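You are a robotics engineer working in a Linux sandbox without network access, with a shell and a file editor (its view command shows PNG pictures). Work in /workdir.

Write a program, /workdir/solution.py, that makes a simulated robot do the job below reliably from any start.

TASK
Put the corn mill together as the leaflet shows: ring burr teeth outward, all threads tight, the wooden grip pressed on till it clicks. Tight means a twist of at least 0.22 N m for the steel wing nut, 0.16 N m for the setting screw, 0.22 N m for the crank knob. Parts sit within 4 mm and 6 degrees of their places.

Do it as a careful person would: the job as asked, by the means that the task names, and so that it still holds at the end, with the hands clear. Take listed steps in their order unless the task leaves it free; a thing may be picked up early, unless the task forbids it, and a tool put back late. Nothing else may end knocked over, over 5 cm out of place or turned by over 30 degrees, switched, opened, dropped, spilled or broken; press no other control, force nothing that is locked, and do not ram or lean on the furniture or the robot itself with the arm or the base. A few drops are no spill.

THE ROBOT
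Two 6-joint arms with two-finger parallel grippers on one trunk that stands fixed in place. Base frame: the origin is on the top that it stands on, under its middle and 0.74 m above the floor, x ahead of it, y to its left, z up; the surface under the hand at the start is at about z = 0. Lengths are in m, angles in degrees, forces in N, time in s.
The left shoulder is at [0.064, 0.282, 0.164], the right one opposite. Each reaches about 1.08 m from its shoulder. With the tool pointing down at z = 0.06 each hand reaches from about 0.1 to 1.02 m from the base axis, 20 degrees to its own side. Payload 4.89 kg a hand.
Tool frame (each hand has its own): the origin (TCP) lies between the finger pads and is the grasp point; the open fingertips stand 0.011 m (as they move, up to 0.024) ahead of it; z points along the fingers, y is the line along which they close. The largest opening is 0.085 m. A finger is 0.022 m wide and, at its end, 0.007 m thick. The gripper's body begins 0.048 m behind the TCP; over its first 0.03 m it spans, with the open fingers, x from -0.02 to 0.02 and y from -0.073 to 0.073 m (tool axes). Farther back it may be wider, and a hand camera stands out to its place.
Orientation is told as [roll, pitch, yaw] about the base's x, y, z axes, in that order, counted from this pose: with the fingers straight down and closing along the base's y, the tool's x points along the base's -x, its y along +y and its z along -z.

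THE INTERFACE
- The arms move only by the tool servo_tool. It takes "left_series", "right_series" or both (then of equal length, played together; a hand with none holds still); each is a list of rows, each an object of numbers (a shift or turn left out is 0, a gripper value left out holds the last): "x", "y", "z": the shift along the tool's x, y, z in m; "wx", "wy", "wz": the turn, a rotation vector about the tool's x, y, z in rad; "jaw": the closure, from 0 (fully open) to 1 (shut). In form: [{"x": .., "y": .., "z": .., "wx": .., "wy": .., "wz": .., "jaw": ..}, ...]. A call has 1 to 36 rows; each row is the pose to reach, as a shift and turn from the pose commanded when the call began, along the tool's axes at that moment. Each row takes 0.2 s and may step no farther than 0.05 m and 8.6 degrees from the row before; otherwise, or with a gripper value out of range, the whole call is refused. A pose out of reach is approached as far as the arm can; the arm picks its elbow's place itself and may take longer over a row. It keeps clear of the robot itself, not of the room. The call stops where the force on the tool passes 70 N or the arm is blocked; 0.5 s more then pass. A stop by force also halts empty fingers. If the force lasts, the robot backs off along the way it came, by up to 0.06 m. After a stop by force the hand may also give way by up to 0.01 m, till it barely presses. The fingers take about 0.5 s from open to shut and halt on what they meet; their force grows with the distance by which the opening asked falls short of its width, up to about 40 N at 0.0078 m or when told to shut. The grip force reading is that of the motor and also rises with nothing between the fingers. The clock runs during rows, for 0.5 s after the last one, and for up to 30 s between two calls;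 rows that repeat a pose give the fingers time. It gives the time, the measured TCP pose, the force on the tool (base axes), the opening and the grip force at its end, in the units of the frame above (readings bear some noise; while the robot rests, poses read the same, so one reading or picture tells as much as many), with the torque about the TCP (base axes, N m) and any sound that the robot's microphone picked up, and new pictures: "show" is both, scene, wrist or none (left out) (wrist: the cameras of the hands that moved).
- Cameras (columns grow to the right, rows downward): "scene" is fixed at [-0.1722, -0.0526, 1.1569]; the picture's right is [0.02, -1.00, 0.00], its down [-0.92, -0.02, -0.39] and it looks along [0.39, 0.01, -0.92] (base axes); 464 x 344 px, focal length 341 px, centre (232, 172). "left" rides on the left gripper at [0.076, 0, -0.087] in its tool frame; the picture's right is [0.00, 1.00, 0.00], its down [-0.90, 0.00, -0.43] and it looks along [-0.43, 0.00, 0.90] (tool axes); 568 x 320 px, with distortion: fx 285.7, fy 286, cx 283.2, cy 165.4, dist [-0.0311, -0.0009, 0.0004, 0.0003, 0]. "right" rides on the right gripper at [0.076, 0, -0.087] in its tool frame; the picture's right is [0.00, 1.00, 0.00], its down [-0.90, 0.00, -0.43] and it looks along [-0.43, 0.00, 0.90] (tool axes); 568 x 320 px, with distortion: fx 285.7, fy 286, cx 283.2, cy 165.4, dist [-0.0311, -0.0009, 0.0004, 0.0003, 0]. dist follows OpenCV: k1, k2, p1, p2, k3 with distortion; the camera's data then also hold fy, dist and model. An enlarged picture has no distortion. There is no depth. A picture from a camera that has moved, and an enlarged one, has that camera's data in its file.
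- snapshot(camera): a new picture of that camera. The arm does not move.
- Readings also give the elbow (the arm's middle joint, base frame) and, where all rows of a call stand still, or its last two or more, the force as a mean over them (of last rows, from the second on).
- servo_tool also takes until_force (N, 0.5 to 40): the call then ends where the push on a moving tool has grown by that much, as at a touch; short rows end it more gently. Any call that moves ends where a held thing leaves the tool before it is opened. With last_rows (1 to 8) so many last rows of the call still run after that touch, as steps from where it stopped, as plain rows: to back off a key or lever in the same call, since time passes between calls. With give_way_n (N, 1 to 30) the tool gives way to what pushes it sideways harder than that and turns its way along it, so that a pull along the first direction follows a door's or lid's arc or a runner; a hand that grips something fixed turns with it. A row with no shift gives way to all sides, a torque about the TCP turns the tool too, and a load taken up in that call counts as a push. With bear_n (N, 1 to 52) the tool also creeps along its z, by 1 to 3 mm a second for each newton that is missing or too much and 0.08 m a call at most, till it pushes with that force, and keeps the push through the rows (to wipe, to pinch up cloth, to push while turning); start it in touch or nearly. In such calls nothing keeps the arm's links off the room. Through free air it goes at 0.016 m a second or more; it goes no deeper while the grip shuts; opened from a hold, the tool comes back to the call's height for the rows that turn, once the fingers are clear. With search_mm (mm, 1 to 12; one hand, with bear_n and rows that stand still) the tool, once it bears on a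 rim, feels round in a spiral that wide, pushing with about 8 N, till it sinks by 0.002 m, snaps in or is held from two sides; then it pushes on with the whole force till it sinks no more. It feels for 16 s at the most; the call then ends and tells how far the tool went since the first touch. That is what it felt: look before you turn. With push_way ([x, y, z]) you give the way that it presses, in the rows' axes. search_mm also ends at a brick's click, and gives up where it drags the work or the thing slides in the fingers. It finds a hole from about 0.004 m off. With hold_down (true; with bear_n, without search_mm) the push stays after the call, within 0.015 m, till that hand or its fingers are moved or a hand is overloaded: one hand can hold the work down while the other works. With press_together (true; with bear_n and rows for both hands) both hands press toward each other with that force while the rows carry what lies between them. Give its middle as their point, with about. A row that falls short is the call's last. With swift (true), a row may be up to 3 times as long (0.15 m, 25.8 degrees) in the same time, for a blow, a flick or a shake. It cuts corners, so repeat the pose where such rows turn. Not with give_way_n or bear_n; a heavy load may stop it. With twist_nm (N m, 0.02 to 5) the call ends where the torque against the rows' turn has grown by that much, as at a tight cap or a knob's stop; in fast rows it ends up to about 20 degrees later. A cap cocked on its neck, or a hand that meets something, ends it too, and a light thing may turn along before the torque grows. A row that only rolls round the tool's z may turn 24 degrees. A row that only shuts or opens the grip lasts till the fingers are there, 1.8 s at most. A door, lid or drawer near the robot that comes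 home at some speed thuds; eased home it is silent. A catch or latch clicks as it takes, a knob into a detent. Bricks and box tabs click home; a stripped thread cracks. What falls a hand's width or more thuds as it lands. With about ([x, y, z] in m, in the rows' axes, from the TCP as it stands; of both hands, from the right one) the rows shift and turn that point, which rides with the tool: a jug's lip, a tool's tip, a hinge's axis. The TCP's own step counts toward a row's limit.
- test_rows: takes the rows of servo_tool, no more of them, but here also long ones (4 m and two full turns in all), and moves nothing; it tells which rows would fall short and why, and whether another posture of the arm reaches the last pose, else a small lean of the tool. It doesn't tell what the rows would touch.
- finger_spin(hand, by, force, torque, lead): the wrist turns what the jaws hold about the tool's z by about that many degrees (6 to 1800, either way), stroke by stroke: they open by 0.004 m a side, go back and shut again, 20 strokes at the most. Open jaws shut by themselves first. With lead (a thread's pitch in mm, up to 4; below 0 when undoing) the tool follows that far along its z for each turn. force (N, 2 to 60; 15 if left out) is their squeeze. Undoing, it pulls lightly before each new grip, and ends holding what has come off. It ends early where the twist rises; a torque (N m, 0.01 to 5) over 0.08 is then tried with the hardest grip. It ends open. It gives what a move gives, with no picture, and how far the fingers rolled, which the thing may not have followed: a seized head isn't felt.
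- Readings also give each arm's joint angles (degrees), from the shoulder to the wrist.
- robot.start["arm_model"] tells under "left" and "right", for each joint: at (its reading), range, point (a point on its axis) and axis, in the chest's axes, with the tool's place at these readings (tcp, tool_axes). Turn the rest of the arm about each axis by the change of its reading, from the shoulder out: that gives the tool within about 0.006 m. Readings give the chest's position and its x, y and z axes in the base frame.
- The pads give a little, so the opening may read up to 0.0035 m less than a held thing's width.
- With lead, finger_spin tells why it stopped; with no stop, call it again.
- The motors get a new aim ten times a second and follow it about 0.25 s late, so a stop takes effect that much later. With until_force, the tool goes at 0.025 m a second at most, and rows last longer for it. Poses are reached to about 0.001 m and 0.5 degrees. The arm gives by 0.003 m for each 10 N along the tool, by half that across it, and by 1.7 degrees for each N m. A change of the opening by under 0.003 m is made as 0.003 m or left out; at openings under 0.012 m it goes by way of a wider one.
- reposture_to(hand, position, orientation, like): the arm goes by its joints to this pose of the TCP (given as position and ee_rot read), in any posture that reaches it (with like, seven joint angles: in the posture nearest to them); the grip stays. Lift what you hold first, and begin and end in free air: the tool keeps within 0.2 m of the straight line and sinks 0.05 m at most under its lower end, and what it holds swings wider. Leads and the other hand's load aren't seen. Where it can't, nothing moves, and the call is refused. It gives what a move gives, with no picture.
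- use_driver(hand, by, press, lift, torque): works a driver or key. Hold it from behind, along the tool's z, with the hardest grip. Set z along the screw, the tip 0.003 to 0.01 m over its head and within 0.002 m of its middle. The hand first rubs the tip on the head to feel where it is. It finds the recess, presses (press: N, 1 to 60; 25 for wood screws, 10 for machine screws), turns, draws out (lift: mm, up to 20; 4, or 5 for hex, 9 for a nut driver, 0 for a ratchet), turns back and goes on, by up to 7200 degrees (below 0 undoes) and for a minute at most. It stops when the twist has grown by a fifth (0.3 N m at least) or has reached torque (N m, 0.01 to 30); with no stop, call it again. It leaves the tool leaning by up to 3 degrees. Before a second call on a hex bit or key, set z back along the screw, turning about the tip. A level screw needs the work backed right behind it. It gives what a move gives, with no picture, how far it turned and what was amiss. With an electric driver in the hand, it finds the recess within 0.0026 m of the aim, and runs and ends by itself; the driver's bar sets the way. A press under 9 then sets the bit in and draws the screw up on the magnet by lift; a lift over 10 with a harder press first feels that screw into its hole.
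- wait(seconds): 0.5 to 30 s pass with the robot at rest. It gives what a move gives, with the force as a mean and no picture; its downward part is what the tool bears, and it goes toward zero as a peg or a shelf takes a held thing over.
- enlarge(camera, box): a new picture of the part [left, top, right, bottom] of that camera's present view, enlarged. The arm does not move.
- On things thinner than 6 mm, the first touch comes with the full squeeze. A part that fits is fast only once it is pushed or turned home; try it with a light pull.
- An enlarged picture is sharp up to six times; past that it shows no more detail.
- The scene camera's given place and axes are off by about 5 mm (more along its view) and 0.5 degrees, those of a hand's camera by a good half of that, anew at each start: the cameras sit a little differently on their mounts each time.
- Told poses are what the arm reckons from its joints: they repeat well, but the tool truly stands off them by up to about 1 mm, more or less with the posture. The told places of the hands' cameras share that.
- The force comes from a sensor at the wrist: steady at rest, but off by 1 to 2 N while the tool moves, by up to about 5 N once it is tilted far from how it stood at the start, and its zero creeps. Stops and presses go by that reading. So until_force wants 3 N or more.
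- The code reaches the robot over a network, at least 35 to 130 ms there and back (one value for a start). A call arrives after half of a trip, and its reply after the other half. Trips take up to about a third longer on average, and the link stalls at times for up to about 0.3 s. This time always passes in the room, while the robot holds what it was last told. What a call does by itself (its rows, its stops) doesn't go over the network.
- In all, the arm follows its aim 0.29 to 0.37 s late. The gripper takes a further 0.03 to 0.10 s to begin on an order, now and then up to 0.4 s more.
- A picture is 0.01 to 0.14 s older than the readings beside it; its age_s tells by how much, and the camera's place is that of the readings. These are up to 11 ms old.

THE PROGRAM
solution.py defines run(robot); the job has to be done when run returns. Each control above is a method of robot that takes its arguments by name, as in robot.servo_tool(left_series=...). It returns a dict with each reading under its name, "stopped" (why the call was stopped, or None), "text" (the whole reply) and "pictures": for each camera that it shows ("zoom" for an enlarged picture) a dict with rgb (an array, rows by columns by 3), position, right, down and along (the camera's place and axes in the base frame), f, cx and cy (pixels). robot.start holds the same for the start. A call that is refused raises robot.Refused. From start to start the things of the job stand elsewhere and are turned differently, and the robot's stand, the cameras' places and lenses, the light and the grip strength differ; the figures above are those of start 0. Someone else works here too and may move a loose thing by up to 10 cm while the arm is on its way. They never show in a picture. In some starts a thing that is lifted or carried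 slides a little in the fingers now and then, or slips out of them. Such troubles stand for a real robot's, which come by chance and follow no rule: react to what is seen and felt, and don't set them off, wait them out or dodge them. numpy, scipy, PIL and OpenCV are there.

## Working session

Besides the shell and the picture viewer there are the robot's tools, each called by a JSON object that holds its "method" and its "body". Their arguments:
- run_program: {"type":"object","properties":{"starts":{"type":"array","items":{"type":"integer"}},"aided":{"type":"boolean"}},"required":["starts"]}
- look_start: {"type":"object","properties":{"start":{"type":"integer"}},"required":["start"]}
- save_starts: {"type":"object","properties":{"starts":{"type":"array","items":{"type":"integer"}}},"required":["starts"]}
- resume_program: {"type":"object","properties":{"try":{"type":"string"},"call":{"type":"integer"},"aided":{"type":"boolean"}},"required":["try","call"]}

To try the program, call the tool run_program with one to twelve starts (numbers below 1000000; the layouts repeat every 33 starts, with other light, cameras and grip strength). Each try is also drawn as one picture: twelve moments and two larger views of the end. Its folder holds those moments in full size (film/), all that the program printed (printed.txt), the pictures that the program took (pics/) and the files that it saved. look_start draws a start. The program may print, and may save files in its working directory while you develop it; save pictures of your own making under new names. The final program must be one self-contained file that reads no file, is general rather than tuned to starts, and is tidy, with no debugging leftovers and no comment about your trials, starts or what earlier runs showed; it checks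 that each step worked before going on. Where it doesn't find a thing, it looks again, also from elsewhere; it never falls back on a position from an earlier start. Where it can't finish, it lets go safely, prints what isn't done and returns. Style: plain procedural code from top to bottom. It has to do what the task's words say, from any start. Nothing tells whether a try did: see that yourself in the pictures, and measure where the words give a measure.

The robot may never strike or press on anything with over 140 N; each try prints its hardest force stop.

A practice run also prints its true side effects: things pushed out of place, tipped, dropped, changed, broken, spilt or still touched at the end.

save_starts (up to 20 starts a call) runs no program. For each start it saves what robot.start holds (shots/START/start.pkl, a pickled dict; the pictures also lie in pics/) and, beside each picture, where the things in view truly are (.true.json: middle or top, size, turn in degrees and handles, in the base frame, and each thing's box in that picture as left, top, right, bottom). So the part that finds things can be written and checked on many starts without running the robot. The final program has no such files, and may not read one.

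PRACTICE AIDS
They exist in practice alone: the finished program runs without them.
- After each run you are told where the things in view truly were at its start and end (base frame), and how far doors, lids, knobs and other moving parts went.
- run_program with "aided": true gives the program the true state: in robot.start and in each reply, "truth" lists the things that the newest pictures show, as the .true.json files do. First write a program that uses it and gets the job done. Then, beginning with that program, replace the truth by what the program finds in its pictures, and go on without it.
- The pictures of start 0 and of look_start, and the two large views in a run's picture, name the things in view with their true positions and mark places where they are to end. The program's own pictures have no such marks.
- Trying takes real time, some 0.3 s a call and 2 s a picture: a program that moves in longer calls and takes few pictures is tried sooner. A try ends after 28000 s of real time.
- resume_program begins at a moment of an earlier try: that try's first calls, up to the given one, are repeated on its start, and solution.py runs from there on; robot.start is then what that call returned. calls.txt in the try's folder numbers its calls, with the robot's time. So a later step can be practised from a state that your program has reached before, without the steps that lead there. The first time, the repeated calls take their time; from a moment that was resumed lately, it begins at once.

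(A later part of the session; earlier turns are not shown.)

```bash
cd /workdir/dev && cat s4_find.py s5_look.py s6_hand.py
```

```text
# ---------------------------------------------------------------- finding things on the table

# mean and spread of log red/green, log blue/green and log green, less those of the table
COLOURS = {"steel": ((0.19, 0.16, -0.4), (0.085, 0.16, 2.0)), "table": ((0, 0, 0), (0.06, 0.12, 1.5)),
           "red": ((1.0, 0.08, -0.8), (0.35, 0.2, 1.5)), "wood": ((0.4, -0.17, 0), (0.1, 0.13, 0.8)),
           "brass": ((0.45, -0.7, -0.5), (0.2, 0.3, 1.3)), "paper": ((0.18, 0.13, 0.5), (0.08, 0.12, 0.4))}
COLOUR_OF = {"yoke": "red", "crank": "red", "block": "wood", "grip": "wood", "screw": "brass",
             "leaflet": "paper"}
# the turn about its own z that leaves a thing looking the same (0: any)
PERIOD = {"ring": 0, "hub": 0, "hopper": 0, "grip": 0, "yoke": 180, "nut": 180, "screw": 180,
          "knob": 120, "block": 90, "auger": 90, "crank": 360, "mill": 360, "leaflet": 360}
LYING = frame((0, 0, 0), X, Z)
RESTING = {"mill": shift(z=AXIS_HEIGHT) @ LYING, "auger": shift(z=20 * MM) @ LYING @ turn(Z, -8.8),
           "grip": shift(z=14.5 * MM) @ LYING, "screw": shift(z=8.5 * MM) @ LYING @ turn(Z, 90)}
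THINGS = ("mill", "leaflet", "hopper", "yoke", "crank", "block", "grip", "screw", "hub", "ring",
          "auger", "knob", "nut 1", "nut 2")
CELL = 2.5 * MM


def likeness(view, colour):
    """Per pixel, how well it matches a colour (0 to 1)."""
    if colour not in view["maps"]:
        smooth = cv2.GaussianBlur(view["rgb"].astype(np.float32), (0, 0), 1.0)
        red, green, blue = np.log(smooth + 8).transpose(2, 0, 1)
        tones = np.dstack([red - green, blue - green, green])
        table = tones[..., 0] < np.percentile(tones[..., 0], 10) + 0.06
        mean, spread = COLOURS[colour]
        off = (tones - np.median(tones[table], axis=0) - mean) / spread
        view["maps"][colour] = (1.4 * np.exp(-0.5 * (off ** 2).sum(2)) - 0.1).clip(0, 1).astype(np.float32)
    return view["maps"][colour]


def evidence(view, kind):
    """Per pixel, how much its colour speaks for this kind of thing (-0.5 to 0.5)."""
    if kind in COLOUR_OF and kind != "leaflet":
        return likeness(view, COLOUR_OF[kind]) - 0.5
    return (likeness(view, COLOUR_OF.get(kind, "steel")) - likeness(view, "table")) / 2


def placed(names):
    return [(shape_of(name), state["things"][name]) for name in names if name in state["things"]]


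def others_than(name):
    return placed(each for each in state["things"] if each != name)


def uncovered(view, things):
    """1 for the pixels that show neither the robot nor one of things."""
    mask = np.ones(view["rgb"].shape[:2], np.uint8)
    for shape, pose in [*view["fingers"], *things]:
        for solid in shape:
            points = apply(pose, edge_points([{**solid, "rims": (1, 1)}], X, 3 * MM)[0])
            pixels = project(view, points).clip(-9000, 9000).astype(np.int32)
            cv2.fillConvexPoly(mask, cv2.convexHull(pixels), 0)
    for ball in view["robot"]:
        if apply(inverse(camera_pose(view)), ball[:3])[2] > 0.1:
            cv2.circle(mask, project(view, ball[:3]).astype(int).tolist(),
                       int(ball[3] / pixel_size(view, ball[:3])), 0, -1)
    return cv2.erode(mask, np.ones((5, 5))).astype(np.float32)


def spread_out(points, count):
    return points[np.random.default_rng(0).permutation(len(points))[:count]]


def probe_points(kind, resting):
    """Points in a thing that rests like this, and points just beside it."""
    edges = apply(resting, outline_of(kind, 2 * MM))
    low, high = edges.min(0), edges.max(0)
    step = max(1.5 * MM, (high - low).max() / 50)
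    axes = [np.arange(a - 12 * MM, b + 12 * MM, step) for a, b in zip(low, high)]
    grid = np.stack(np.meshgrid(*axes, indexing="ij"), -1)
    away = distance_to(grid, SHAPES[kind], resting)
    top = (grid[..., 2] - 10 * (away >= 0) - 1000 * away.clip(0)).argmax(2)
    points = np.take_along_axis(grid, top[..., None, None], 2)[:, :, 0]
    nearest = away.min(2)
    return (spread_out(points[nearest < 0], 80),
            spread_out(points[(nearest > 3 * MM) & (nearest < 11 * MM)], 80))


def guesses(kind, views, resting, low, high, things):
    """Where between the corners low and high a thing that rests like this would match in colour."""
    pad = int(SIZES[kind] / CELL) + 8
    size = ((np.subtract(high, low)) / CELL).astype(int)
    masks = [uncovered(view, things) for view in views]
    layers = {}

    def layer(height):
        if height not in layers:
            total = np.zeros((*(size[::-1] + 2 * pad), 2), np.float32)
            plane = np.array([[CELL, 0, low[0] - pad * CELL], [0, CELL, low[1] - pad * CELL],
                              [0, 0, height], [0, 0, 1]])
            for view, mask in zip(views, masks):
                lens = np.vstack([np.column_stack([view["f"] * np.eye(2), view["centre"]]), Z])
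                total += cv2.warpPerspective(np.dstack([mask * evidence(view, kind), mask]),
                                             lens @ inverse(camera_pose(view))[:3] @ plane,
                                             total.shape[1::-1], flags=cv2.WARP_INVERSE_MAP | cv2.INTER_LINEAR)
            layers[height] = total[..., 0] / np.maximum(total[..., 1], 1)
        return layers[height]

    def mean_at(points):
        cells = np.round(points[:, :2] / CELL).astype(int) + pad
        return sum(layer(round(z, 2))[y:y + size[1], x:x + size[0]]
                   for (x, y), z in zip(cells, points[:, 2])) / len(points)

    inside, beside = probe_points(kind, resting)
    period = PERIOD[kind] if abs(resting[2, 2]) > 0.99 else 360
    yaws = np.arange(0, max(period, 1), np.clip(0.6 / SIZES[kind], 6, 20))
    scores = np.array([mean_at(apply(turn(Z, yaw), inside)) - mean_at(apply(turn(Z, yaw), beside))
                       for yaw in yaws])
    found = []
    for _ in range(6):
        index, y, x = np.unravel_index(scores.argmax(), scores.shape)
        found.append((scores[index, y, x],
                      shift(low[0] + x * CELL, low[1] + y * CELL) @ turn(Z, yaws[index]) @ resting))
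        alike = np.abs(wrap(yaws - yaws[index], max(period, 1))) < max(period, 1) / 8
        scores[alike, max(y - 8, 0):y + 9, max(x - 8, 0):x + 9] = -1
    return [(score, pose) for score, pose in found if score > found[0][0] - 0.15]


def play_on_table(pose, slide, yaw, lift=1.0, tilt=1.0):
    upward = pose[2, :3] ** 2
    return np.r_[slide * (1 - upward) + lift * upward, yaw * upward + tilt * (1 - upward)]


def best_view(name, views, pose):
    def worth(view):
        seen = len(visible_edges(view, shape_of(name), pose, others_than(name))[0])
        return seen * unit(camera_pose(view)[:3, 3] - pose[:3, 3])[2] ** 2
    return max(views, key=worth)


def search(name, views, low=(-0.05, -0.62), high=(0.78, 0.68)):
    """The best match for a thing in these views: how sure it is (0 to 1) and its pose."""
    kind, things, found = kind_of(name), others_than(name), []
    for score, pose in guesses(kind, views, RESTING.get(kind, np.eye(4)), low, high, things):
        near = [(shape, at) for shape, at in things if length(at[:2, 3] - pose[:2, 3]) < 0.2]
        pose, share = fit([best_view(name, views, pose)], shape_of(name), pose,
                          play_on_table(pose, 6, 12), near, 5.0)
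        found.append((score * share, pose, score, share))
    return sorted(found, key=lambda match: -match[0])


# ---------------------------------------------------------------- looking round

# where a camera stands, and the place on the table that it looks at
LOOKOUTS = {"right": [((0.20, -0.17), (0.15, -0.27)), ((0.43, -0.30), (0.48, -0.33)), ((0.30, -0.06), (0.27, -0.02))],
            "left": [((0.20, 0.17), (0.15, 0.28)), ((0.40, 0.34), (0.44, 0.35)), ((0.42, 0.04), (0.49, -0.02))]}


def look_out(hand, index):
    eye, target = LOOKOUTS[hand][index]
    return look_from(hand, (*eye, 0.55), (*target, 0), -X, 0.19)


def views_from(hand, sights, target, radius):
    """Pictures of target from those of the sights (eye, up) that the hand can get to."""
    views = []
    for eye, up in sights:
        if has_room(hand, sighting_pose(eye, target, up), 0.015):
            views.append(look_from(hand, eye, target, up, radius))
    return views


def note(name, views, least=0.2, **area):
    """Searches the views for a thing and notes where it is."""
    sureness, pose = search(name, views, **area)[0][:2]
    if sureness > least:
        state["things"][name] = pose
    return sureness > least


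def calibrate(hand, views):
    """Fits the mill, and how the hand's camera sits on its mount, to these views and the earlier ones."""
    mount, mill = state["mounts"][hand], state["things"]["mill"]
    mount["views"] += views
    for reach in (6.0, 2.0):
        mill, share = fit(mount["views"], SHAPES["mill"], mill, play_on_table(mill, 5, 3, 1.0, 0.2),
                          placed(state["fitted"]), reach, [mount])
    if share < 0.5:
        raise Trouble("the mill is not where it seemed to be")
    change = mill @ inverse(state["things"]["mill"])
    for name in ("mill", *state["fitted"]):
        state["things"][name] = change @ state["things"][name]


def survey():
    """Finds the mill and the things round it."""
    outermost_first = sorted(HANDS, key=lambda hand: -joints(hand)[0])
    views = [look_out(hand, 0) for hand in outermost_first]
    note("hopper", views, 0.4)
    for hand in HANDS:
        park(other(hand))
        views += [look_out(hand, 1), look_out(hand, 2)]
        if "mill" not in state["things"] and not note("mill", views):
            raise Trouble("the mill is not to be seen")
        middle = apply(state["things"]["mill"], (-0.02, 0, -0.03))
        inward = side_of(hand) * Y
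        above = [(middle + (0.03, 0, 0.38), -X), (middle + 0.36 * Z - 0.05 * inward - 0.09 * X, inward - 0.3 * X),
                 (middle + 0.34 * Z - 0.2 * inward, -inward), (middle + 0.28 * Z - 0.22 * inward, Z)]
        close = views_from(hand, above, middle, 0.11)
        calibrate(hand, close)
        views += close
    for name in THINGS[1:]:
        note(name, views)
    return views


# ---------------------------------------------------------------- taking things and putting them down

def grasp(width, tips, z_axis, x_axis, spare=20):
    """A hold across width (mm), with the middle of the fingertips at tips (mm) in the part's frame."""
    pose = frame(np.multiply(tips, MM), z_axis, x_axis) @ shift(z=-fingertip(width * MM))
    return {"pose": pose, "width": width * MM, "opening": (width + spare) * MM}


def turned(holds, angles):
    """The holds, turned about the part's z."""
    return [{**hold, "pose": turn(Z, angle) @ hold["pose"]} for hold in holds for angle in angles]


def either_way(holds):
    """The holds with the camera on either side."""
    return [{**hold, "pose": hold["pose"] @ turn(Z, angle)} for hold in holds for angle in (0, 180)]


def tilted(holds, angles):
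    """The holds, tilted along the pads so that the fingertips' lower corners stay as high as before."""
    found = []
    for hold in holds:
        for angle in angles:
            corner = shift(x=-np.sign(angle) * 11 * MM, z=fingertip(hold["width"]))
            inward = shift(x=np.clip(angle / 45, -1, 1) * 11 * MM)
            found.append({**hold, "pose": hold["pose"] @ inward @ corner @ turn(Y, angle) @ inverse(corner)})
    return found


def wing_holds(width, height):
    """Holds by the tips of two wings: from above, and from a face for a part that lies."""
    return (tilted([grasp(width, (0, 0, 5), -Z, Y, 16)], (0, -20, 20, -40, 40))
            + either_way(tilted([grasp(width, (0, 5.5, height), Y, Z, 16)], (0, -20, -40))))


def all_round(name, holds):
    """The holds in every turn that is the same to the part."""
    return turned(holds, range(0, 360, PERIOD[kind_of(name)] or 30))


SLANTS = (0, 12, -12, 22, -22)
# how each part is held when it is put on
HOLDS = {
    "ring": either_way(tilted([grasp(21, (0, 35.2, 4.0), -Z, X, 16)], SLANTS)),
    "auger": turned([grasp(40, (-15, 0, 50), -X, Z)], [8.8]),
    "hub": tilted([grasp(30, (0, 0, 9.2), -Z, X)], SLANTS),
    "yoke": tilted([grasp(28, (0, 0, 1.5), -Z, Y)], SLANTS),
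    "nut": wing_holds(34, 13),
    "screw": wing_holds(40, 15),
    "crank": [grasp(16, (-30, 0, 1.5), -Z, X), *tilted([grasp(16, (-30, 0, 1.5), -Z, -X)], (0, -15))],
    "knob": either_way(tilted([grasp(32.5, (3.1, 0, 5), -Z, Y)], SLANTS)),
    "grip": tilted([grasp(29, (-12, 0, 42), -X, Z)], (-20, -35)) + tilted([grasp(29, (-12, 0, 42), -X, -Z)], [55]),
    "hopper": either_way([grasp(3.8, (0, 58, 78.5), -Z, X)]),
}
# how else a part may be held to be moved about
SPARE_HOLDS = {
    "ring": HOLDS["ring"][:1],
    "auger": turned([grasp(40, (-12, 0, along), -X, Z) for along in (25, 45, 65)], (-21, -6, 9, 24, 39)),
    "hub": HOLDS["hub"][:1],
    "yoke": [grasp(28, (0, aside, 1.5), -Z, Y, 16) for aside in (0, 28, 52)],
    "nut": [grasp(34, (0, 0, 5), -Z, Y, 16)] + turned([grasp(14, (0, 0, 1.5), -Z, X, 16)], (0, -25, 25)),
    "screw": [grasp(40, (0, 5.5, 15), Y, Z, 16), grasp(7.5, (0, 7, -14), Y, Z, 14)],
    "crank": [grasp(16, (along, 0, 1.5), -Z, X) for along in (-30, -50, -68)]
             + turned([grasp(32, (0, 0, 1.5), -Z, X, 14)], (0, -30, 30)),
    "knob": HOLDS["knob"][:1],
    "grip": turned([grasp(29, (-7, 0, along), -X, Z, 14) for along in (25, 50)], (0, 15)),
    "hopper": HOLDS["hopper"][:1],
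}


def hand_for(name):
    return "left" if name in ("crank", "knob", "grip", "hopper") else "right"


def ways_to_take(name, hand, holds):
    """The holds that the hand has room for, best first: how awkward each is, it, and the posture before it."""
    found, far = [], rest_of(other(hand))
    for hold in holds:
        pose = state["things"][name] @ hold["pose"]
        balls = placed_balls(pose[None], hand_balls(hold["opening"]))
        if pose[2, 2] > -0.45 or (balls[..., 2] - balls[..., 3]).min() < 0 or room_around(balls, [name]) < 2 * MM:
            continue
        for angles in postures(hand, pose):
            above = [each for each in postures(hand, pose @ shift(z=-0.06)) if np.abs(each - angles).max() < 30]
            if above:
                room = clearance(hand, between(angles, above[0], 5), hold["opening"], None, [name], -0.02, far).min()
                if room > 2 * MM:
                    found.append((effort_to(hand, angles) + 300 * length(pose[:2, 2]) - 20000 * min(room, 0.015)
                                  + 3000 * length(pose[:2, 3] - middle_of(name, state["things"][name])[0][:2]),
                                  hold, above[0]))
    return sorted(found, key=lambda way: way[0])


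def middle_of(name, pose):
    points = apply(pose, outline_of(name))
    middle = (points.min(0) + points.max(0)) / 2
    return middle, length(points - middle).max()


def picture_of(hand, name, pose, spare=0.015):
    middle, radius = middle_of(name, pose)
    return picture(hand, middle, radius + spare)


def look_for(name):
    """Looks over the table till it finds a thing, first where it was last."""
    last = state["last seen"].get(name, np.array([0.3, 0, 0])) * [1, 1, 0]
    hands = HANDS if last[1] > 0 else HANDS[::-1]
    views = []
    for hand in hands:
        park(other(hand))
        set_jaws(hand, WIDE_OPEN)
        over = np.clip(last - 0.04 * X, (0.2, -0.3, 0.42), (0.45, 0.3, 0.42))
        views += views_from(hand, [(over, -X)], last, 0.16)
        for index in range(3):
            if views and note(name, views, 0.3):
                return
            views.append(look_out(hand, index))
    if not note(name, views):
        raise Trouble(f"the {name} is nowhere to be seen")


def look_closely(name, hand):
    """Fits a thing on the table to a picture from close by; tells whether it is there."""
    pose, kind = state["things"][name], kind_of(name)
    view = picture_of(hand, name, pose)
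    starts = [pose] + [pose @ shift(z=71.1 * MM) @ turn(X, 180)] * (kind == "grip")
    play = play_on_table(pose, 5, 8 if PERIOD[kind] or kind == "grip" else 0, 0.2, 0.3)
    pose, share = best_fit([view], shape_of(name), starts, play, others_than(name), 4.0)
    log('close', name, mm(inverse(state["things"][name]) @ pose), round(share, 2), joints(hand))
    state["things"][name] = pose
    if share < 0.35:
        forget(name, pose)
    return name in state["things"]


def take(name, hand, holds):
    """Picks a thing up from the table by the best of these holds."""
    for _ in range(6):
        if state["held"][hand]:
            return
        if name not in state["things"]:
            look_for(name)
        park(other(hand))
        before = state["things"][name]
        ways = ways_to_take(name, hand, holds)
        if not ways:
            move_aside(name)
            continue
        _, hold, posture = ways[0]
        set_jaws(hand, WIDE_OPEN)
        travel(hand, posture)
        if not look_closely(name, hand) or gap(before, state["things"][name])[0] > 8 * MM:
            continue
        goal = state["things"][name] @ hold["pose"]
        set_jaws(hand, hold["opening"])
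        settle(hand, goal @ shift(z=-0.035))
        if probe(hand, goal, 6, 0.02) < 2 * MM:
            set_jaws(hand, 0)
        else:
            holds = [each for each in holds if each is not hold]
        log('closed', opening_of(hand), mm(inverse(goal) @ tool_pose(hand)), reading(hand, 'force'))
        if abs(opening_of(hand) - hold["width"]) < 3 * MM:
            state["held"][hand] = (name, inverse(hold["pose"]))
            forget(name, goal)
        else:
            set_jaws(hand, hold["opening"])
        glide(hand, goal @ shift(z=-0.05), 20)
    raise Trouble(f"the {name} can't be picked up")


def tool_for(pose, in_hand):
    """The tool's pose that has its load at pose; a nearly level tool is kept quite level."""
    tool = pose @ inverse(in_hand)
    return levelled(tool, pose[:3, 3]) if abs(tool[2, 2]) < 0.15 else tool


def let_go(hand, opening):
    name, in_hand = state["held"][hand]
    state["things"][name] = tool_pose(hand) @ in_hand
    state["held"][hand] = None
    set_jaws(hand, opening)


def set_down(hand, pose, opening):
    """Lowers the load onto the table at pose and lets go."""
    goal = tool_for(pose, state["held"][hand][1])
    go_to(hand, shift(z=0.035) @ goal)
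    probe(hand, shift(z=-3 * MM) @ goal, 6, 0.015)
    let_go(hand, opening)
    glide(hand, shift(z=0.05) @ goal)


# the room that the work takes at the two ends of the mill, in its frame
WORK_SPACE = {"right": [box(-140, 50, -90, 90, 0, 95), box(-85, 50, -120, 120, 0, 450)],
              "left": [box(-140, 50, -65, 65, -310, -100), box(-85, 50, -120, 120, -520, -100)]}


def free_places(name):
    """Places on the table for a thing, the best first."""
    mill, side = state["things"]["mill"], -side_of(hand_for(name))
    places = np.array([(x, side * y, 0) for x in np.arange(0.16, 0.61, 0.02) for y in np.arange(-0.1, 0.5, 0.02)])
    middle, radius = middle_of(name, RESTING.get(kind_of(name), np.eye(4)))
    balls = np.stack([np.column_stack([places + height * Z, np.full(len(places), radius)])
                      for height in (0.01, 0.12)], 1)
    room = np.min([room_around(balls, [name]), length(places[:, :2]) - radius - 0.14,
                   0.55 - radius - np.abs(places[:, 1] - mill[1, 3]),
                   *[length(places[:, :2] - arm_base(hand)[:2]) - radius - 0.2 for hand in HANDS],
                   *[distance_to(places + 0.1 * Z, boxes[:1 + (middle[2] > 0.025)], mill) - radius + 0.03
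                     for boxes in WORK_SPACE.values()]], 0)
    return places[np.argsort(0.05 * length(places - (0.35, side * 0.2, 0)) - room)][:25]


def put_aside(hand, resting):
    """Puts the load down in the open, resting as in the pose resting, turned as is handy."""
    name, in_hand = state["held"][hand]
    opening = opening_of(hand) + 14 * MM
    resting = shift(*-middle_of(name, resting)[0][:2]) @ resting
    if abs(resting[2, 2]) < 0.5:
        resting = turn(Z, (90 if name == "grip" else -90) - heading(resting[:3, 2])) @ resting
    for place in free_places(name):
        for yaw in (0, 45, -45, 90, -90, 135, -135, 180):
            pose = shift(*place) @ turn(Z, yaw) @ resting
            if any(angles[5] > 20 for angles in has_room(hand, shift(z=0.03) @ tool_for(pose, in_hand), 0.02)):
                return set_down(hand, pose, opening)
    raise Trouble(f"there is no room for the {name}")


def move_aside(name):
    """Moves a thing into the open, by whichever hand and hold can get at it."""
    pose = state["things"][name]
    holds = all_round(name, either_way(tilted(SPARE_HOLDS[kind_of(name)], (0, -20, 20, -35, 35, -50, 50))))
    for hand in HANDS if pose[1, 3] > 0 else HANDS[::-1]:
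        if ways_to_take(name, hand, holds):
            log('aside', name, hand)
            take(name, hand, holds)
            return put_aside(hand, pose)
    raise Trouble(f"neither hand can get at the {name}")


def clear_way(name):
    """Moves aside the other loose parts that lie where this one and its hand have to go."""
    for each in list(state["things"]):
        if kind_of(each) in HOLDS and each not in (name, *state["fitted"]):
            points = apply(state["things"][each], outline_of(each))
            if distance_to(points, WORK_SPACE[hand_for(name)], state["things"]["mill"]).min() < 0:
                move_aside(each)
```

```bash
cd /workdir/dev && cat s7_steps.py
```

```text
# ---------------------------------------------------------------- watching the work at the mill

def seating(carrier, pose, clear, mouth, home):
    """A part's place on its carrier, and three heights (mm) over it.

    At clear the part is free of the mill, at mouth it meets its carrier, below home it is on.
    """
    return {"carrier": carrier, "pose": pose, "clear": clear * MM, "mouth": mouth * MM, "home": home * MM}


# in the leaflet's order
SEATS = {
    "ring": seating("mill", shift(x=-0.5 * MM), 90, 9.4, 7.5),
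    "auger": seating("mill", shift(z=-89.4 * MM), 190, 164.4, 66),
    "hub": seating("auger", shift(z=100 * MM), 90, 21, 9),
    "yoke": seating("mill", shift(z=50.4 * MM), 60, 25.6, 9),
    "nut 1": seating("mill", STUDS[0] @ shift(z=58.2 * MM), 55, 17.8, 9),
    "nut 2": seating("mill", STUDS[1] @ shift(z=58.2 * MM), 55, 17.8, 9),
    "screw": seating("yoke", shift(z=17.2 * MM), 65, 29.6, 14),
    "crank": seating("auger", shift(z=-35.7 * MM) @ turn(X, 180), 65, 30, 4),
    "knob": seating("auger", shift(z=-49 * MM) @ turn(X, 180), 50, 16.6, 11),
    "grip": seating("crank", CRANK_PIN @ shift(z=13.5 * MM), 75, 44.5, 20),
    "hopper": seating("mill", THROAT @ shift(z=34 * MM), 55, 18, 4),
}
# how far a part that is on may have moved: mm along and degrees about its x, y and z
PLAY = {"ring": [2, 2, 3, 4, 4, 0], "auger": [0.7, 0.7, 0.7, 0.1, 0.1, 5], "hub": [2, 2, 3, 3, 3, 0],
        "yoke": [1, 1, 2, 2, 3, 1], "nut": [1, 1, 3, 2, 2, 15], "screw": [1, 1, 3, 3, 3, 15],
        "crank": [1, 1, 3, 2, 3, 8], "knob": [1, 1, 3, 3, 3, 15], "grip": [2, 3, 4, 2, 2, 0],
        "hopper": [2, 2, 3, 4, 4, 0]}
SOCKET = [box(-9, 9, -9, 9, 0, 0, hollow=True)]


def on_mill(pose):
    return state["things"]["mill"] @ pose


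def in_mill(pose):
    return inverse(state["things"]["mill"]) @ pose


def seat_of(name):
    """Where a part belongs, as its carrier stands now, set square to the mill."""
    seat = in_mill(state["things"][SEATS[name]["carrier"]] @ SEATS[name]["pose"])
    return on_mill(frame(seat[:3, 3], np.round(seat[:3, 2]), seat[:3, 0]))


def loads():
    return [(shape_of(state["held"][hand][0]), load_pose(hand)) for hand in HANDS if state["held"][hand]]


def showing(name, pose):
    """The points of a part at pose that lie outside the mill's body."""
    points = apply(pose, outline_of(name, 5 * MM))
    body = [tube(-122.6, 9.4, 26)]
    return spread_out(points[distance_to(points, body, state["things"]["mill"]) > 0], 60)


def watch(hand, points, coming, liking=Z):
    """Puts the hand's camera where it sees points well, clear of the other hand's coming poses."""
    target = (points.min(0) + points.max(0)) / 2
    taken = np.vstack([all_balls(other(hand), angles, 0.06) for pose in coming
                       for angles in sorted(postures(other(hand), pose), key=lambda each: effort_to(other(hand), each))[:1]])
    screens = placed(["mill", "leaflet"]) + [(finger_shape(0.035), coming[0])]
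    other_way = unit((coming[0] @ CAMERA)[:3, 3] - target)
    options = []
    for far, lean, yaw in product((0.24, 0.3, 0.36), (15, 35, 55, 70), range(0, 360, 30)):
        way = apply(turn(Z, yaw) @ turn(Y, lean), Z)
        eye = target + far * way
        worth = way @ liking + length(np.cross(way, other_way)) - 2 * hidden(points, eye, screens).mean() - 4 * far
        options += [(worth - effort_to(hand, angles) / 500, angles) for up in (X, -X, Y, -Y)
                    for angles in postures(hand, sighting_pose(eye, target, up + 0.5 * Z)) if abs(angles[5]) > 15]
    if opening_of(hand) < 0.08:
        set_jaws(hand, WIDE_OPEN)
    for _, angles in sorted(options, key=lambda option: -option[0]):
        if ball_gaps(all_balls(hand, angles, WIDE_OPEN), taken) > 0.04 and clearance(hand, angles, WIDE_OPEN)[0] > 0.02:
            return travel(hand, angles)
    raise Trouble(f"the {hand} hand has no place to watch from")


def mill_view(hand, target, radius):
    """A picture whose camera's place is set right by the mill that it shows."""
    view, mill = picture(hand, target, radius), state["things"]["mill"]
    seen, share = fit([view], SHAPES["mill"], mill, [1, 1, 1, 0.1, 0.1, 0.1], placed(state["fitted"]) + loads(), 2.5)
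    log('  anchor', hand, mm(inverse(mill) @ seen), round(share, 2))
    if share > 0.4:
        view["told"] = mill @ inverse(seen) @ view["told"]
    return view


def both_views(points):
    target = (points.min(0) + points.max(0)) / 2
    return [mill_view(hand, target, np.clip(length(points - target).max() + 0.02, 0.045, 0.08)) for hand in HANDS]


def see_load(hand, views, thorough):
    """Fits the pose of what the hand holds to new pictures."""
    name, in_hand = state["held"][hand]
    axes = in_hand[:3, :3] ** 2
    play = np.r_[[3, 1.5, 3] @ axes, [3, 8, 3] @ axes]
    play[5] *= PERIOD[kind_of(name)] > 90
    slides = [np.eye(4)] + thorough * [shift(z=6 * MM), shift(x=6 * MM), shift(x=-6 * MM), turn(Y, 10), turn(Y, -10)]
    starts = [tool_pose(hand) @ slide @ in_hand for slide in slides]
    pose, share = best_fit(views, shape_of(name), starts, play, others_than(name), 4.0)
    log('load', name, mm(inverse(in_hand) @ inverse(tool_pose(hand)) @ pose), round(share, 2), 'at', mm(in_mill(pose))); truth_in_mill(kind_of(name))
    if share < 0.4:
        raise Trouble(f"the {name} is not seen in the fingers")
    state["held"][hand] = (name, inverse(tool_pose(hand)) @ pose)


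def see_part(name, views, changes=(), play=None):
    """Fits a part on the mill to new pictures, also trying these changes; tells whether it is there."""
    starts = [state["things"][name] @ change for change in (np.eye(4), *changes)]
    pose, share = best_fit(views, shape_of(name), starts, play or PLAY[kind_of(name)], others_than(name) + loads())
    log('see', name, mm(in_mill(pose)), round(share, 2)); truth_in_mill(kind_of(name))
    if share > 0.45:
        state["things"][name] = pose
    return share > 0.45


def other_turns(name):
    return [turn(Z, wrap(angle, PERIOD[kind_of(name)])) for angle in range(20, PERIOD[kind_of(name)] % 360, 20)]


def misfit(name):
    """How far (m) a part stands from its place, and how far (degrees) it leans."""
    pose = inverse(seat_of(name)) @ state["things"][name]
    return length(pose[:3, 3]), np.degrees(np.arccos(min(1, pose[2, 2])))


# ---------------------------------------------------------------- putting parts on

def works_at(name, poses, opening=0.05):
    """Whether the arm that fits this part has room at all these poses, the mill apart."""
    hand, ignore = hand_for(name), (*HANDS, "mill", name, *state["fitted"])
    return all(any(clearance(hand, angles, opening, None, ignore)[0] > 6 * MM for angles in postures(hand, pose))
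               for pose in poses)


def best_turn(name, in_hand, heights=None):
    """The turn about its seat that leaves the arm room for a part held so, with the hand uppermost."""
    heights = heights or (SEATS[name]["clear"], SEATS[name]["home"] - 0.01)
    liking = Z + 0.02 * X - 0.05 * side_of(hand_for(name)) * Y
    options = []
    for angle in range(0, 360, {"auger": 90, "hub": 90, "yoke": 180, "crank": 90}.get(name, 15)):
        seat = seat_of(name) @ turn(Z, angle)
        tools = [tool_for(seat @ shift(z=height), in_hand) for height in heights]
        between_studs, down_or_away = abs(tools[0][2, 1]) > 0.99, seat[2, 0] > seat[0, 0]
        if {"ring": between_studs, "crank": down_or_away}.get(name, True):
            options.append((-apply(tools[0], (0.04, 0, -0.2)) @ liking, angle, tools))
    return next((turn(Z, angle) for _, angle, tools in sorted(options) if works_at(name, tools)), None)


def usable(name, holds, heights=None):
    """Those of the holds by which the arm can put the part on."""
    holds = [hold for hold in holds if best_turn(name, inverse(hold["pose"]), heights) is not None]
    if not holds:
        raise Trouble(f"the arm has no room to put the {name} on")
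    return holds


def choose_turn(hand, heights=None):
    state["turn"] = best_turn(*state["held"][hand], heights)
    if state["turn"] is None:
        raise Trouble(f"the arm has no room with the {state['held'][hand][0]} as it is held")


def over_seat(hand, height, aside=np.eye(4)):
    """The tool's pose that has its load this high over its seat."""
    name, in_hand = state["held"][hand]
    return tool_for(seat_of(name) @ aside @ state["turn"] @ shift(z=height), in_hand)


def height_of(hand):
    return (inverse(seat_of(state["held"][hand][0])) @ load_pose(hand))[2, 3]


def find_socket(hand):
    """Sees how the square socket in the face of the hub burr is turned."""
    pose = load_pose(hand)
    views = [picture(other(hand), pose[:3, 3], 0.03)]
    square, share = best_fit(views, SOCKET, [pose @ turn(Z, angle) for angle in range(0, 90, 15)],
                             [1, 1, 0.1, 0, 0, 10], reach=2.0)
    log('socket', mm(inverse(pose) @ square), round(share, 2))
    if share < 0.45:
        raise Trouble("the socket of the hub burr is not to be seen")
    state["held"][hand] = ("hub", state["held"][hand][1] @ turn(Z, heading((inverse(pose) @ square)[:3, 0])))
    choose_turn(hand)


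def offer(name, hand):
    """Brings the part just before its carrier, and sees exactly how the two stand."""
    carrier, clear, mouth = (SEATS[name][key] for key in ("carrier", "clear", "mouth"))
    choose_turn(hand)
    go_to(hand, over_seat(hand, clear))
    points = showing(name, over_seat(hand, mouth) @ state["held"][hand][1])
    watch(other(hand), points, [over_seat(hand, height) for height in (mouth, SEATS[name]["home"] - 0.01)],
          0.5 * Z - (1.5 if name == "hub" else 0.3) * seat_of(name)[:3, 2])
    see_load(hand, both_views(showing(name, load_pose(hand))), True)
    if name == "hub":
        find_socket(hand)
        go_to(hand, over_seat(hand, clear))
    for _ in range(3):
        before = over_seat(hand, mouth + 5 * MM)
        settle(hand, before, -seat_of(name)[:3, 2])
        views = both_views(points)
        if carrier != "mill" and name != "hub" and not see_part(carrier, views):
            raise Trouble(f"the {carrier} is not where it was")
        see_load(hand, views, False)
        if gap(before, over_seat(hand, mouth + 5 * MM))[0] < 1.5 * MM:
            return


def insert(hand, home, deepest=-3 * MM, force=7):
    """Pushes the load down its seat till it stops below home; where it sticks, tries a little aside."""
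    spiral = [(0, 0)] + [(ring, 30 * ring + angle) for ring in (1, 2, 3) for angle in range(0, 360, 60)]
    lowest, middle, aside, tried = np.inf, np.eye(4), np.eye(4), 0
    while tried < len(spiral):
        probe(hand, over_seat(hand, deepest, aside), force, 0.01)
        height = height_of(hand)
        log('push', mm(inverse(seat_of(state['held'][hand][0])) @ load_pose(hand)), np.round(reading(hand, 'force') @ seat_of(state['held'][hand][0])[:3, :3], 1))
        if height < home:
            return
        if height < lowest - 1.5 * MM:
            lowest, middle, tried = height, aside, 0
        ring, angle = spiral[tried]
        aside, tried = middle @ shift(*apply(turn(Z, angle), ring * 0.7 * MM * X)), tried + 1
        probe(hand, over_seat(hand, height + 2 * MM, aside), 2 * force)
    raise Trouble(f"the {state['held'][hand][0]} does not go on")


def leave(hand, spare=14 * MM, back=0.04):
    """Lets go of the load on the mill and draws the hand back."""
    state["fitted"].append(state["held"][hand][0])
    let_go(hand, opening_of(hand) + spare)
    glide(hand, aim(hand) @ shift(z=-back))


def lower_crank(crank, slack):
    """Swings the left hand round the mill's axis till the crank hangs plumb, as far as the arm has room."""
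    def swung(pose, angle):
        return on_mill(turn(Z, angle) @ in_mill(pose))

    off = heading(in_mill(crank)[:3, 0])
    angles = list(takewhile(lambda angle: works_at(state["held"]["left"][0], [swung(aim("left"), angle)]),
                            np.linspace(0, -off, int(abs(off) / 2) + 2)))
    log('lower', off, angles[-1:])
    if abs(off) > slack and angles:
        follow("left", [swung(aim("left"), angle) for angle in angles], until_force=20)
        for name in {"auger", "hub", "crank"} & set(state["things"]):
            state["things"][name] = swung(state["things"][name], angles[-1])


def put_on(name):
    """Takes a part from the table and sticks it on its carrier."""
    hand, home = hand_for(name), SEATS[name]["home"]
    holds = usable(name, HOLDS[kind_of(name)])
    take(name, hand, holds[:1] if name == "crank" else all_round(name, holds))
    offer(name, hand)
    if name == "auger":
        insert(hand, home, home - 4 * MM, 10)
        probe(hand, shift(z=-3 * MM) @ aim(hand), 4)
    else:
        insert(hand, home, force=4 if name == "ring" else 7)
    if name == "crank":
        lower_crank(load_pose(hand), 25)
    if name == "grip":
        for f in (15, 15, 15, 12):
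            probe(hand, over_seat(hand, -25 * MM), f, 0.01); log('press', height_of(hand), reading(hand, 'force'), opening_of(hand))
            if 'click' in state['readings']['text']: break
        glide(hand, over_seat(hand, 0), 40)
        see_load(hand, both_views(showing(name, load_pose(hand))), True)
        lower_crank(state["things"]["crank"], 1)
    leave(hand, back=0.08 if name == "auger" else 0.04)


# ---------------------------------------------------------------- bringing parts home

def press_ring():
    """Pushes the ring burr against the flange with a fingertip on either side."""
    seat = seat_of("ring")
    home = frame(seat[:3, 3], aim("right")[:3, 2], aim("right")[:3, 0]) @ shift(z=-fingertip(0.065))
    glide("right", shift(*0.04 * seat[:3, 2]) @ home)
    set_jaws("right", 0.065)
    probe("right", shift(*0.005 * seat[:3, 2]) @ home, 6, 0.008)
    glide("right", shift(*0.09 * seat[:3, 2]) @ home)
    state["things"]["ring"] = seat


def push_auger():
    """Takes the auger, which lies half in the barrel, by its square and pushes it through the bearing."""
    heights, seat = (0.1, 0.05, 0), seat_of("auger")
    hold = usable("auger", tilted([grasp(13.6, (0, 0, 102), -Z, X, 18)], SLANTS), heights)[0]
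    in_hand = inverse(hold["pose"])
    seat = seat @ best_turn("auger", in_hand, heights)
    set_jaws("right", 0.05)
    go_to("right", seat @ shift(z=0.1) @ hold["pose"])
    views = both_views(showing("auger", state["things"]["auger"]))
    if not see_part("auger", views, other_turns("auger"), [3, 2, 3, 3, 5, 12]):
        raise Trouble("the auger is not in the barrel")
    lying = inverse(seat) @ state["things"]["auger"]
    goal = seat @ shift(*apply(lying, 0.11 * Z) - 0.11 * Z) @ turn(Z, wrap(heading(lying[:3, 0]), 90))
    set_jaws("right", hold["opening"])
    glide("right", goal @ shift(z=0.028) @ hold["pose"])
    glide("right", goal @ hold["pose"], 5)
    set_jaws("right", 0)
    del state["things"]["auger"]
    state["fitted"].remove("auger")
    state["held"]["right"] = ("auger", in_hand)
    choose_turn("right", heights)
    glide("right", over_seat("right", height_of("right")), 15)
    insert("right", 1.5 * MM, force=12)
    leave("right", 0.03, 0.08)


# the twist (N m) that each thread needs, and the hold by which it is turned
THREADS = {"nut": (0.22, grasp(14, (0, 0, 3.5), -Z, X, 34)), "screw": (0.16, grasp(16, (0, 0, 5.5), -Z, X, 38)),
           "knob": (0.22, grasp(32.5, (3.1, 0, 5), -Z, Y, 26))}


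def turning_room(name):
    """How the hand turns a part: its axis, how far (degrees) that slants, and the roll at mid stroke.

    The axis slants from the thread's no more than the arm needs for room and to keep its wrist bent.
    """
    hand, seat, hold = hand_for(name), seat_of(name), THREADS[kind_of(name)][1]
    upright = frame(seat[:3, 3], seat[:3, 2], Z) @ turn(Z, -heading(hold["pose"][:3, 0]))
    for slant, way, middle in product(FORCE.get(name, (0, 1, 2, 3, 6, 9, 12, 15, 18, 22, 26)), (1, -1), (0, 25, -25, 50, -50)):
        axis = turned_about(upright, apply(seat, 10 * MM * Z), Z, way * slant) @ shift(z=0.2 * slant * MM)
        rolls = middle + np.linspace(-0.55, 0.55, 9) * PERIOD[kind_of(name)]
        poses = [axis @ turn(Z, -roll) @ hold["pose"] for roll in rolls]
        if (works_at(name, [poses[4] @ shift(z=-0.035), *poses], hold["opening"])
                and abs(hanging_posture(hand, poses[4])[5]) > 2.8):
            return axis, slant, middle
    raise Trouble(f"the arm has no room to turn the {name}")


def twist_on(hand, axis):
    """The mean of a few readings of the torque that the hand bears about the axis."""
    twists = []
    for _ in range(3):
        call("wait", seconds=0.5)
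        lever = tool_pose(hand)[:3, 3] - axis[:3, 3]
        twists.append((reading(hand, "moment") + np.cross(lever, reading(hand, "force"))) @ axis[:3, 2])
    log('    twists', np.round(twists, 2), reading(hand, "force"))
    return np.mean(twists)


def turn_tight(name):
    """Turns a part down its thread, stroke by stroke, till the twist is well over what it needs."""
    hand, period, (twist, hold) = hand_for(name), PERIOD[kind_of(name)], THREADS[kind_of(name)]
    axis, slant, middle = turning_room(name)
    last, free = middle + period / 2, 0.4 * slant * MM

    def at(roll, lift=0.0):
        return axis @ shift(z=lift) @ turn(Z, -roll) @ hold["pose"]

    def arc(start, end, lift):
        return [at(roll, lift) for roll in np.linspace(start, end, int(abs(end - start) / (8 if name == "knob" else 15)) + 2)]

    set_jaws(hand, hold["opening"])
    if name != "knob":
        watch(other(hand), showing(name, axis), [at(middle), at(middle, 0.035), *arc(last - period, last, 0)])
    go_to(hand, at(middle, 0.035))
    glide(hand, at(middle, free), 6)
    roll = middle + wrap(-middle - heading((inverse(axis) @ state["things"][name])[:3, 0]), period)
    servo(hand, arc(middle, roll, free) + [at(roll)])
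    unloaded = twist_on(hand, seat_of(name))
    for stroke in range(3600 // period):
        set_jaws(hand, LOOSE.get(name, 0))
        if opening_of(hand) < hold["width"] - 9 * MM:
            raise Trouble(f"the {name} is not between the fingers")
        reply = servo(hand, arc(roll, last, -1.5 * MM), twist_nm=1.5 * twist)
        log('stroke', stroke, opening_of(hand), reading(hand, "force"), reading(hand, "moment"))
        if reply["stopped"]:
            roll = -heading((inverse(axis) @ aim(hand) @ inverse(hold["pose"]))[:3, 0])
            log('stop', stroke, round(roll), opening_of(hand))
            for roll in np.arange(roll + 3, last + 9, 3):
                servo(hand, [at(roll, -MM)])
                felt = twist_on(hand, seat_of(name)) - unloaded
                log('twist', round(roll), round(felt, 2), opening_of(hand))
                if felt > 1.5 * twist:
                    servo(hand, [aim(hand)] * 2 + arc(roll, middle, free), [hold["opening"]])
                    glide(hand, at(middle, 0.035))
                    state["things"][name] = frame(seat_of(name)[:3, 3], seat_of(name)[:3, 2], (axis @ turn(Z, -roll))[:3, 0])
                    return
        roll = last - period
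        servo(hand, [at(last, free)] * 2 + arc(last, roll, free) + [at(roll)], [hold["opening"]])
    raise Trouble(f"the {name} does not get tight")


FORCE, LOOSE = {}, {}


def tighten_knob():
    """Turns the crank knob tight while the right hand keeps the auger from turning, by the hub burr's boss."""
    hold = grasp(30, (-4, 0, 20.8), apply(turn(Y, -15), -X), Z, 16)
    seat = frame(state["things"]["hub"][:3, 3], seat_of("hub")[:3, 2], Z)
    set_jaws("right", hold["opening"])
    go_to("right", *[seat @ each["pose"] @ shift(z=-0.06) for each in either_way([hold])])
    above = aim("right")
    settle("right", above @ shift(z=0.01))
    glide("right", above @ shift(z=0.06), 6)
    set_jaws("right", 0)
    log('boss', opening_of('right'), reading('right', 'force'))
    if abs(opening_of("right") - hold["width"]) > 3 * MM:
        raise Trouble("the hub burr is not between the fingers")
    turn_tight("knob")
    set_jaws("right", hold["opening"])
    glide("right", above)
    watch("right", showing("knob", state["things"]["knob"]), [aim("left")])


def bring_home(name):
    if name == "ring":
        press_ring()
    elif name == "auger":
        push_auger()
    elif kind_of(name) in THREADS:
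        if not see_part(name, both_views(showing(name, state["things"][name])), other_turns(name)):
            raise Trouble(f"the {name} has not stayed on")
        if name == "knob":
            tighten_knob()
        else:
            turn_tight(name)


def fit_part(name):
    for attempt in range(3):
        try:
            clear_way(name)
            put_on(name)
            bring_home(name)
            see_part(name, both_views(showing(name, state["things"][name])), other_turns(name))
            log('DONE', name, np.round(np.array(misfit(name)) * [1e3, 1], 1))
            return
        except Trouble as trouble:
            log('TROUBLE', trouble)
            if 'slipped' not in str(trouble): raise
```

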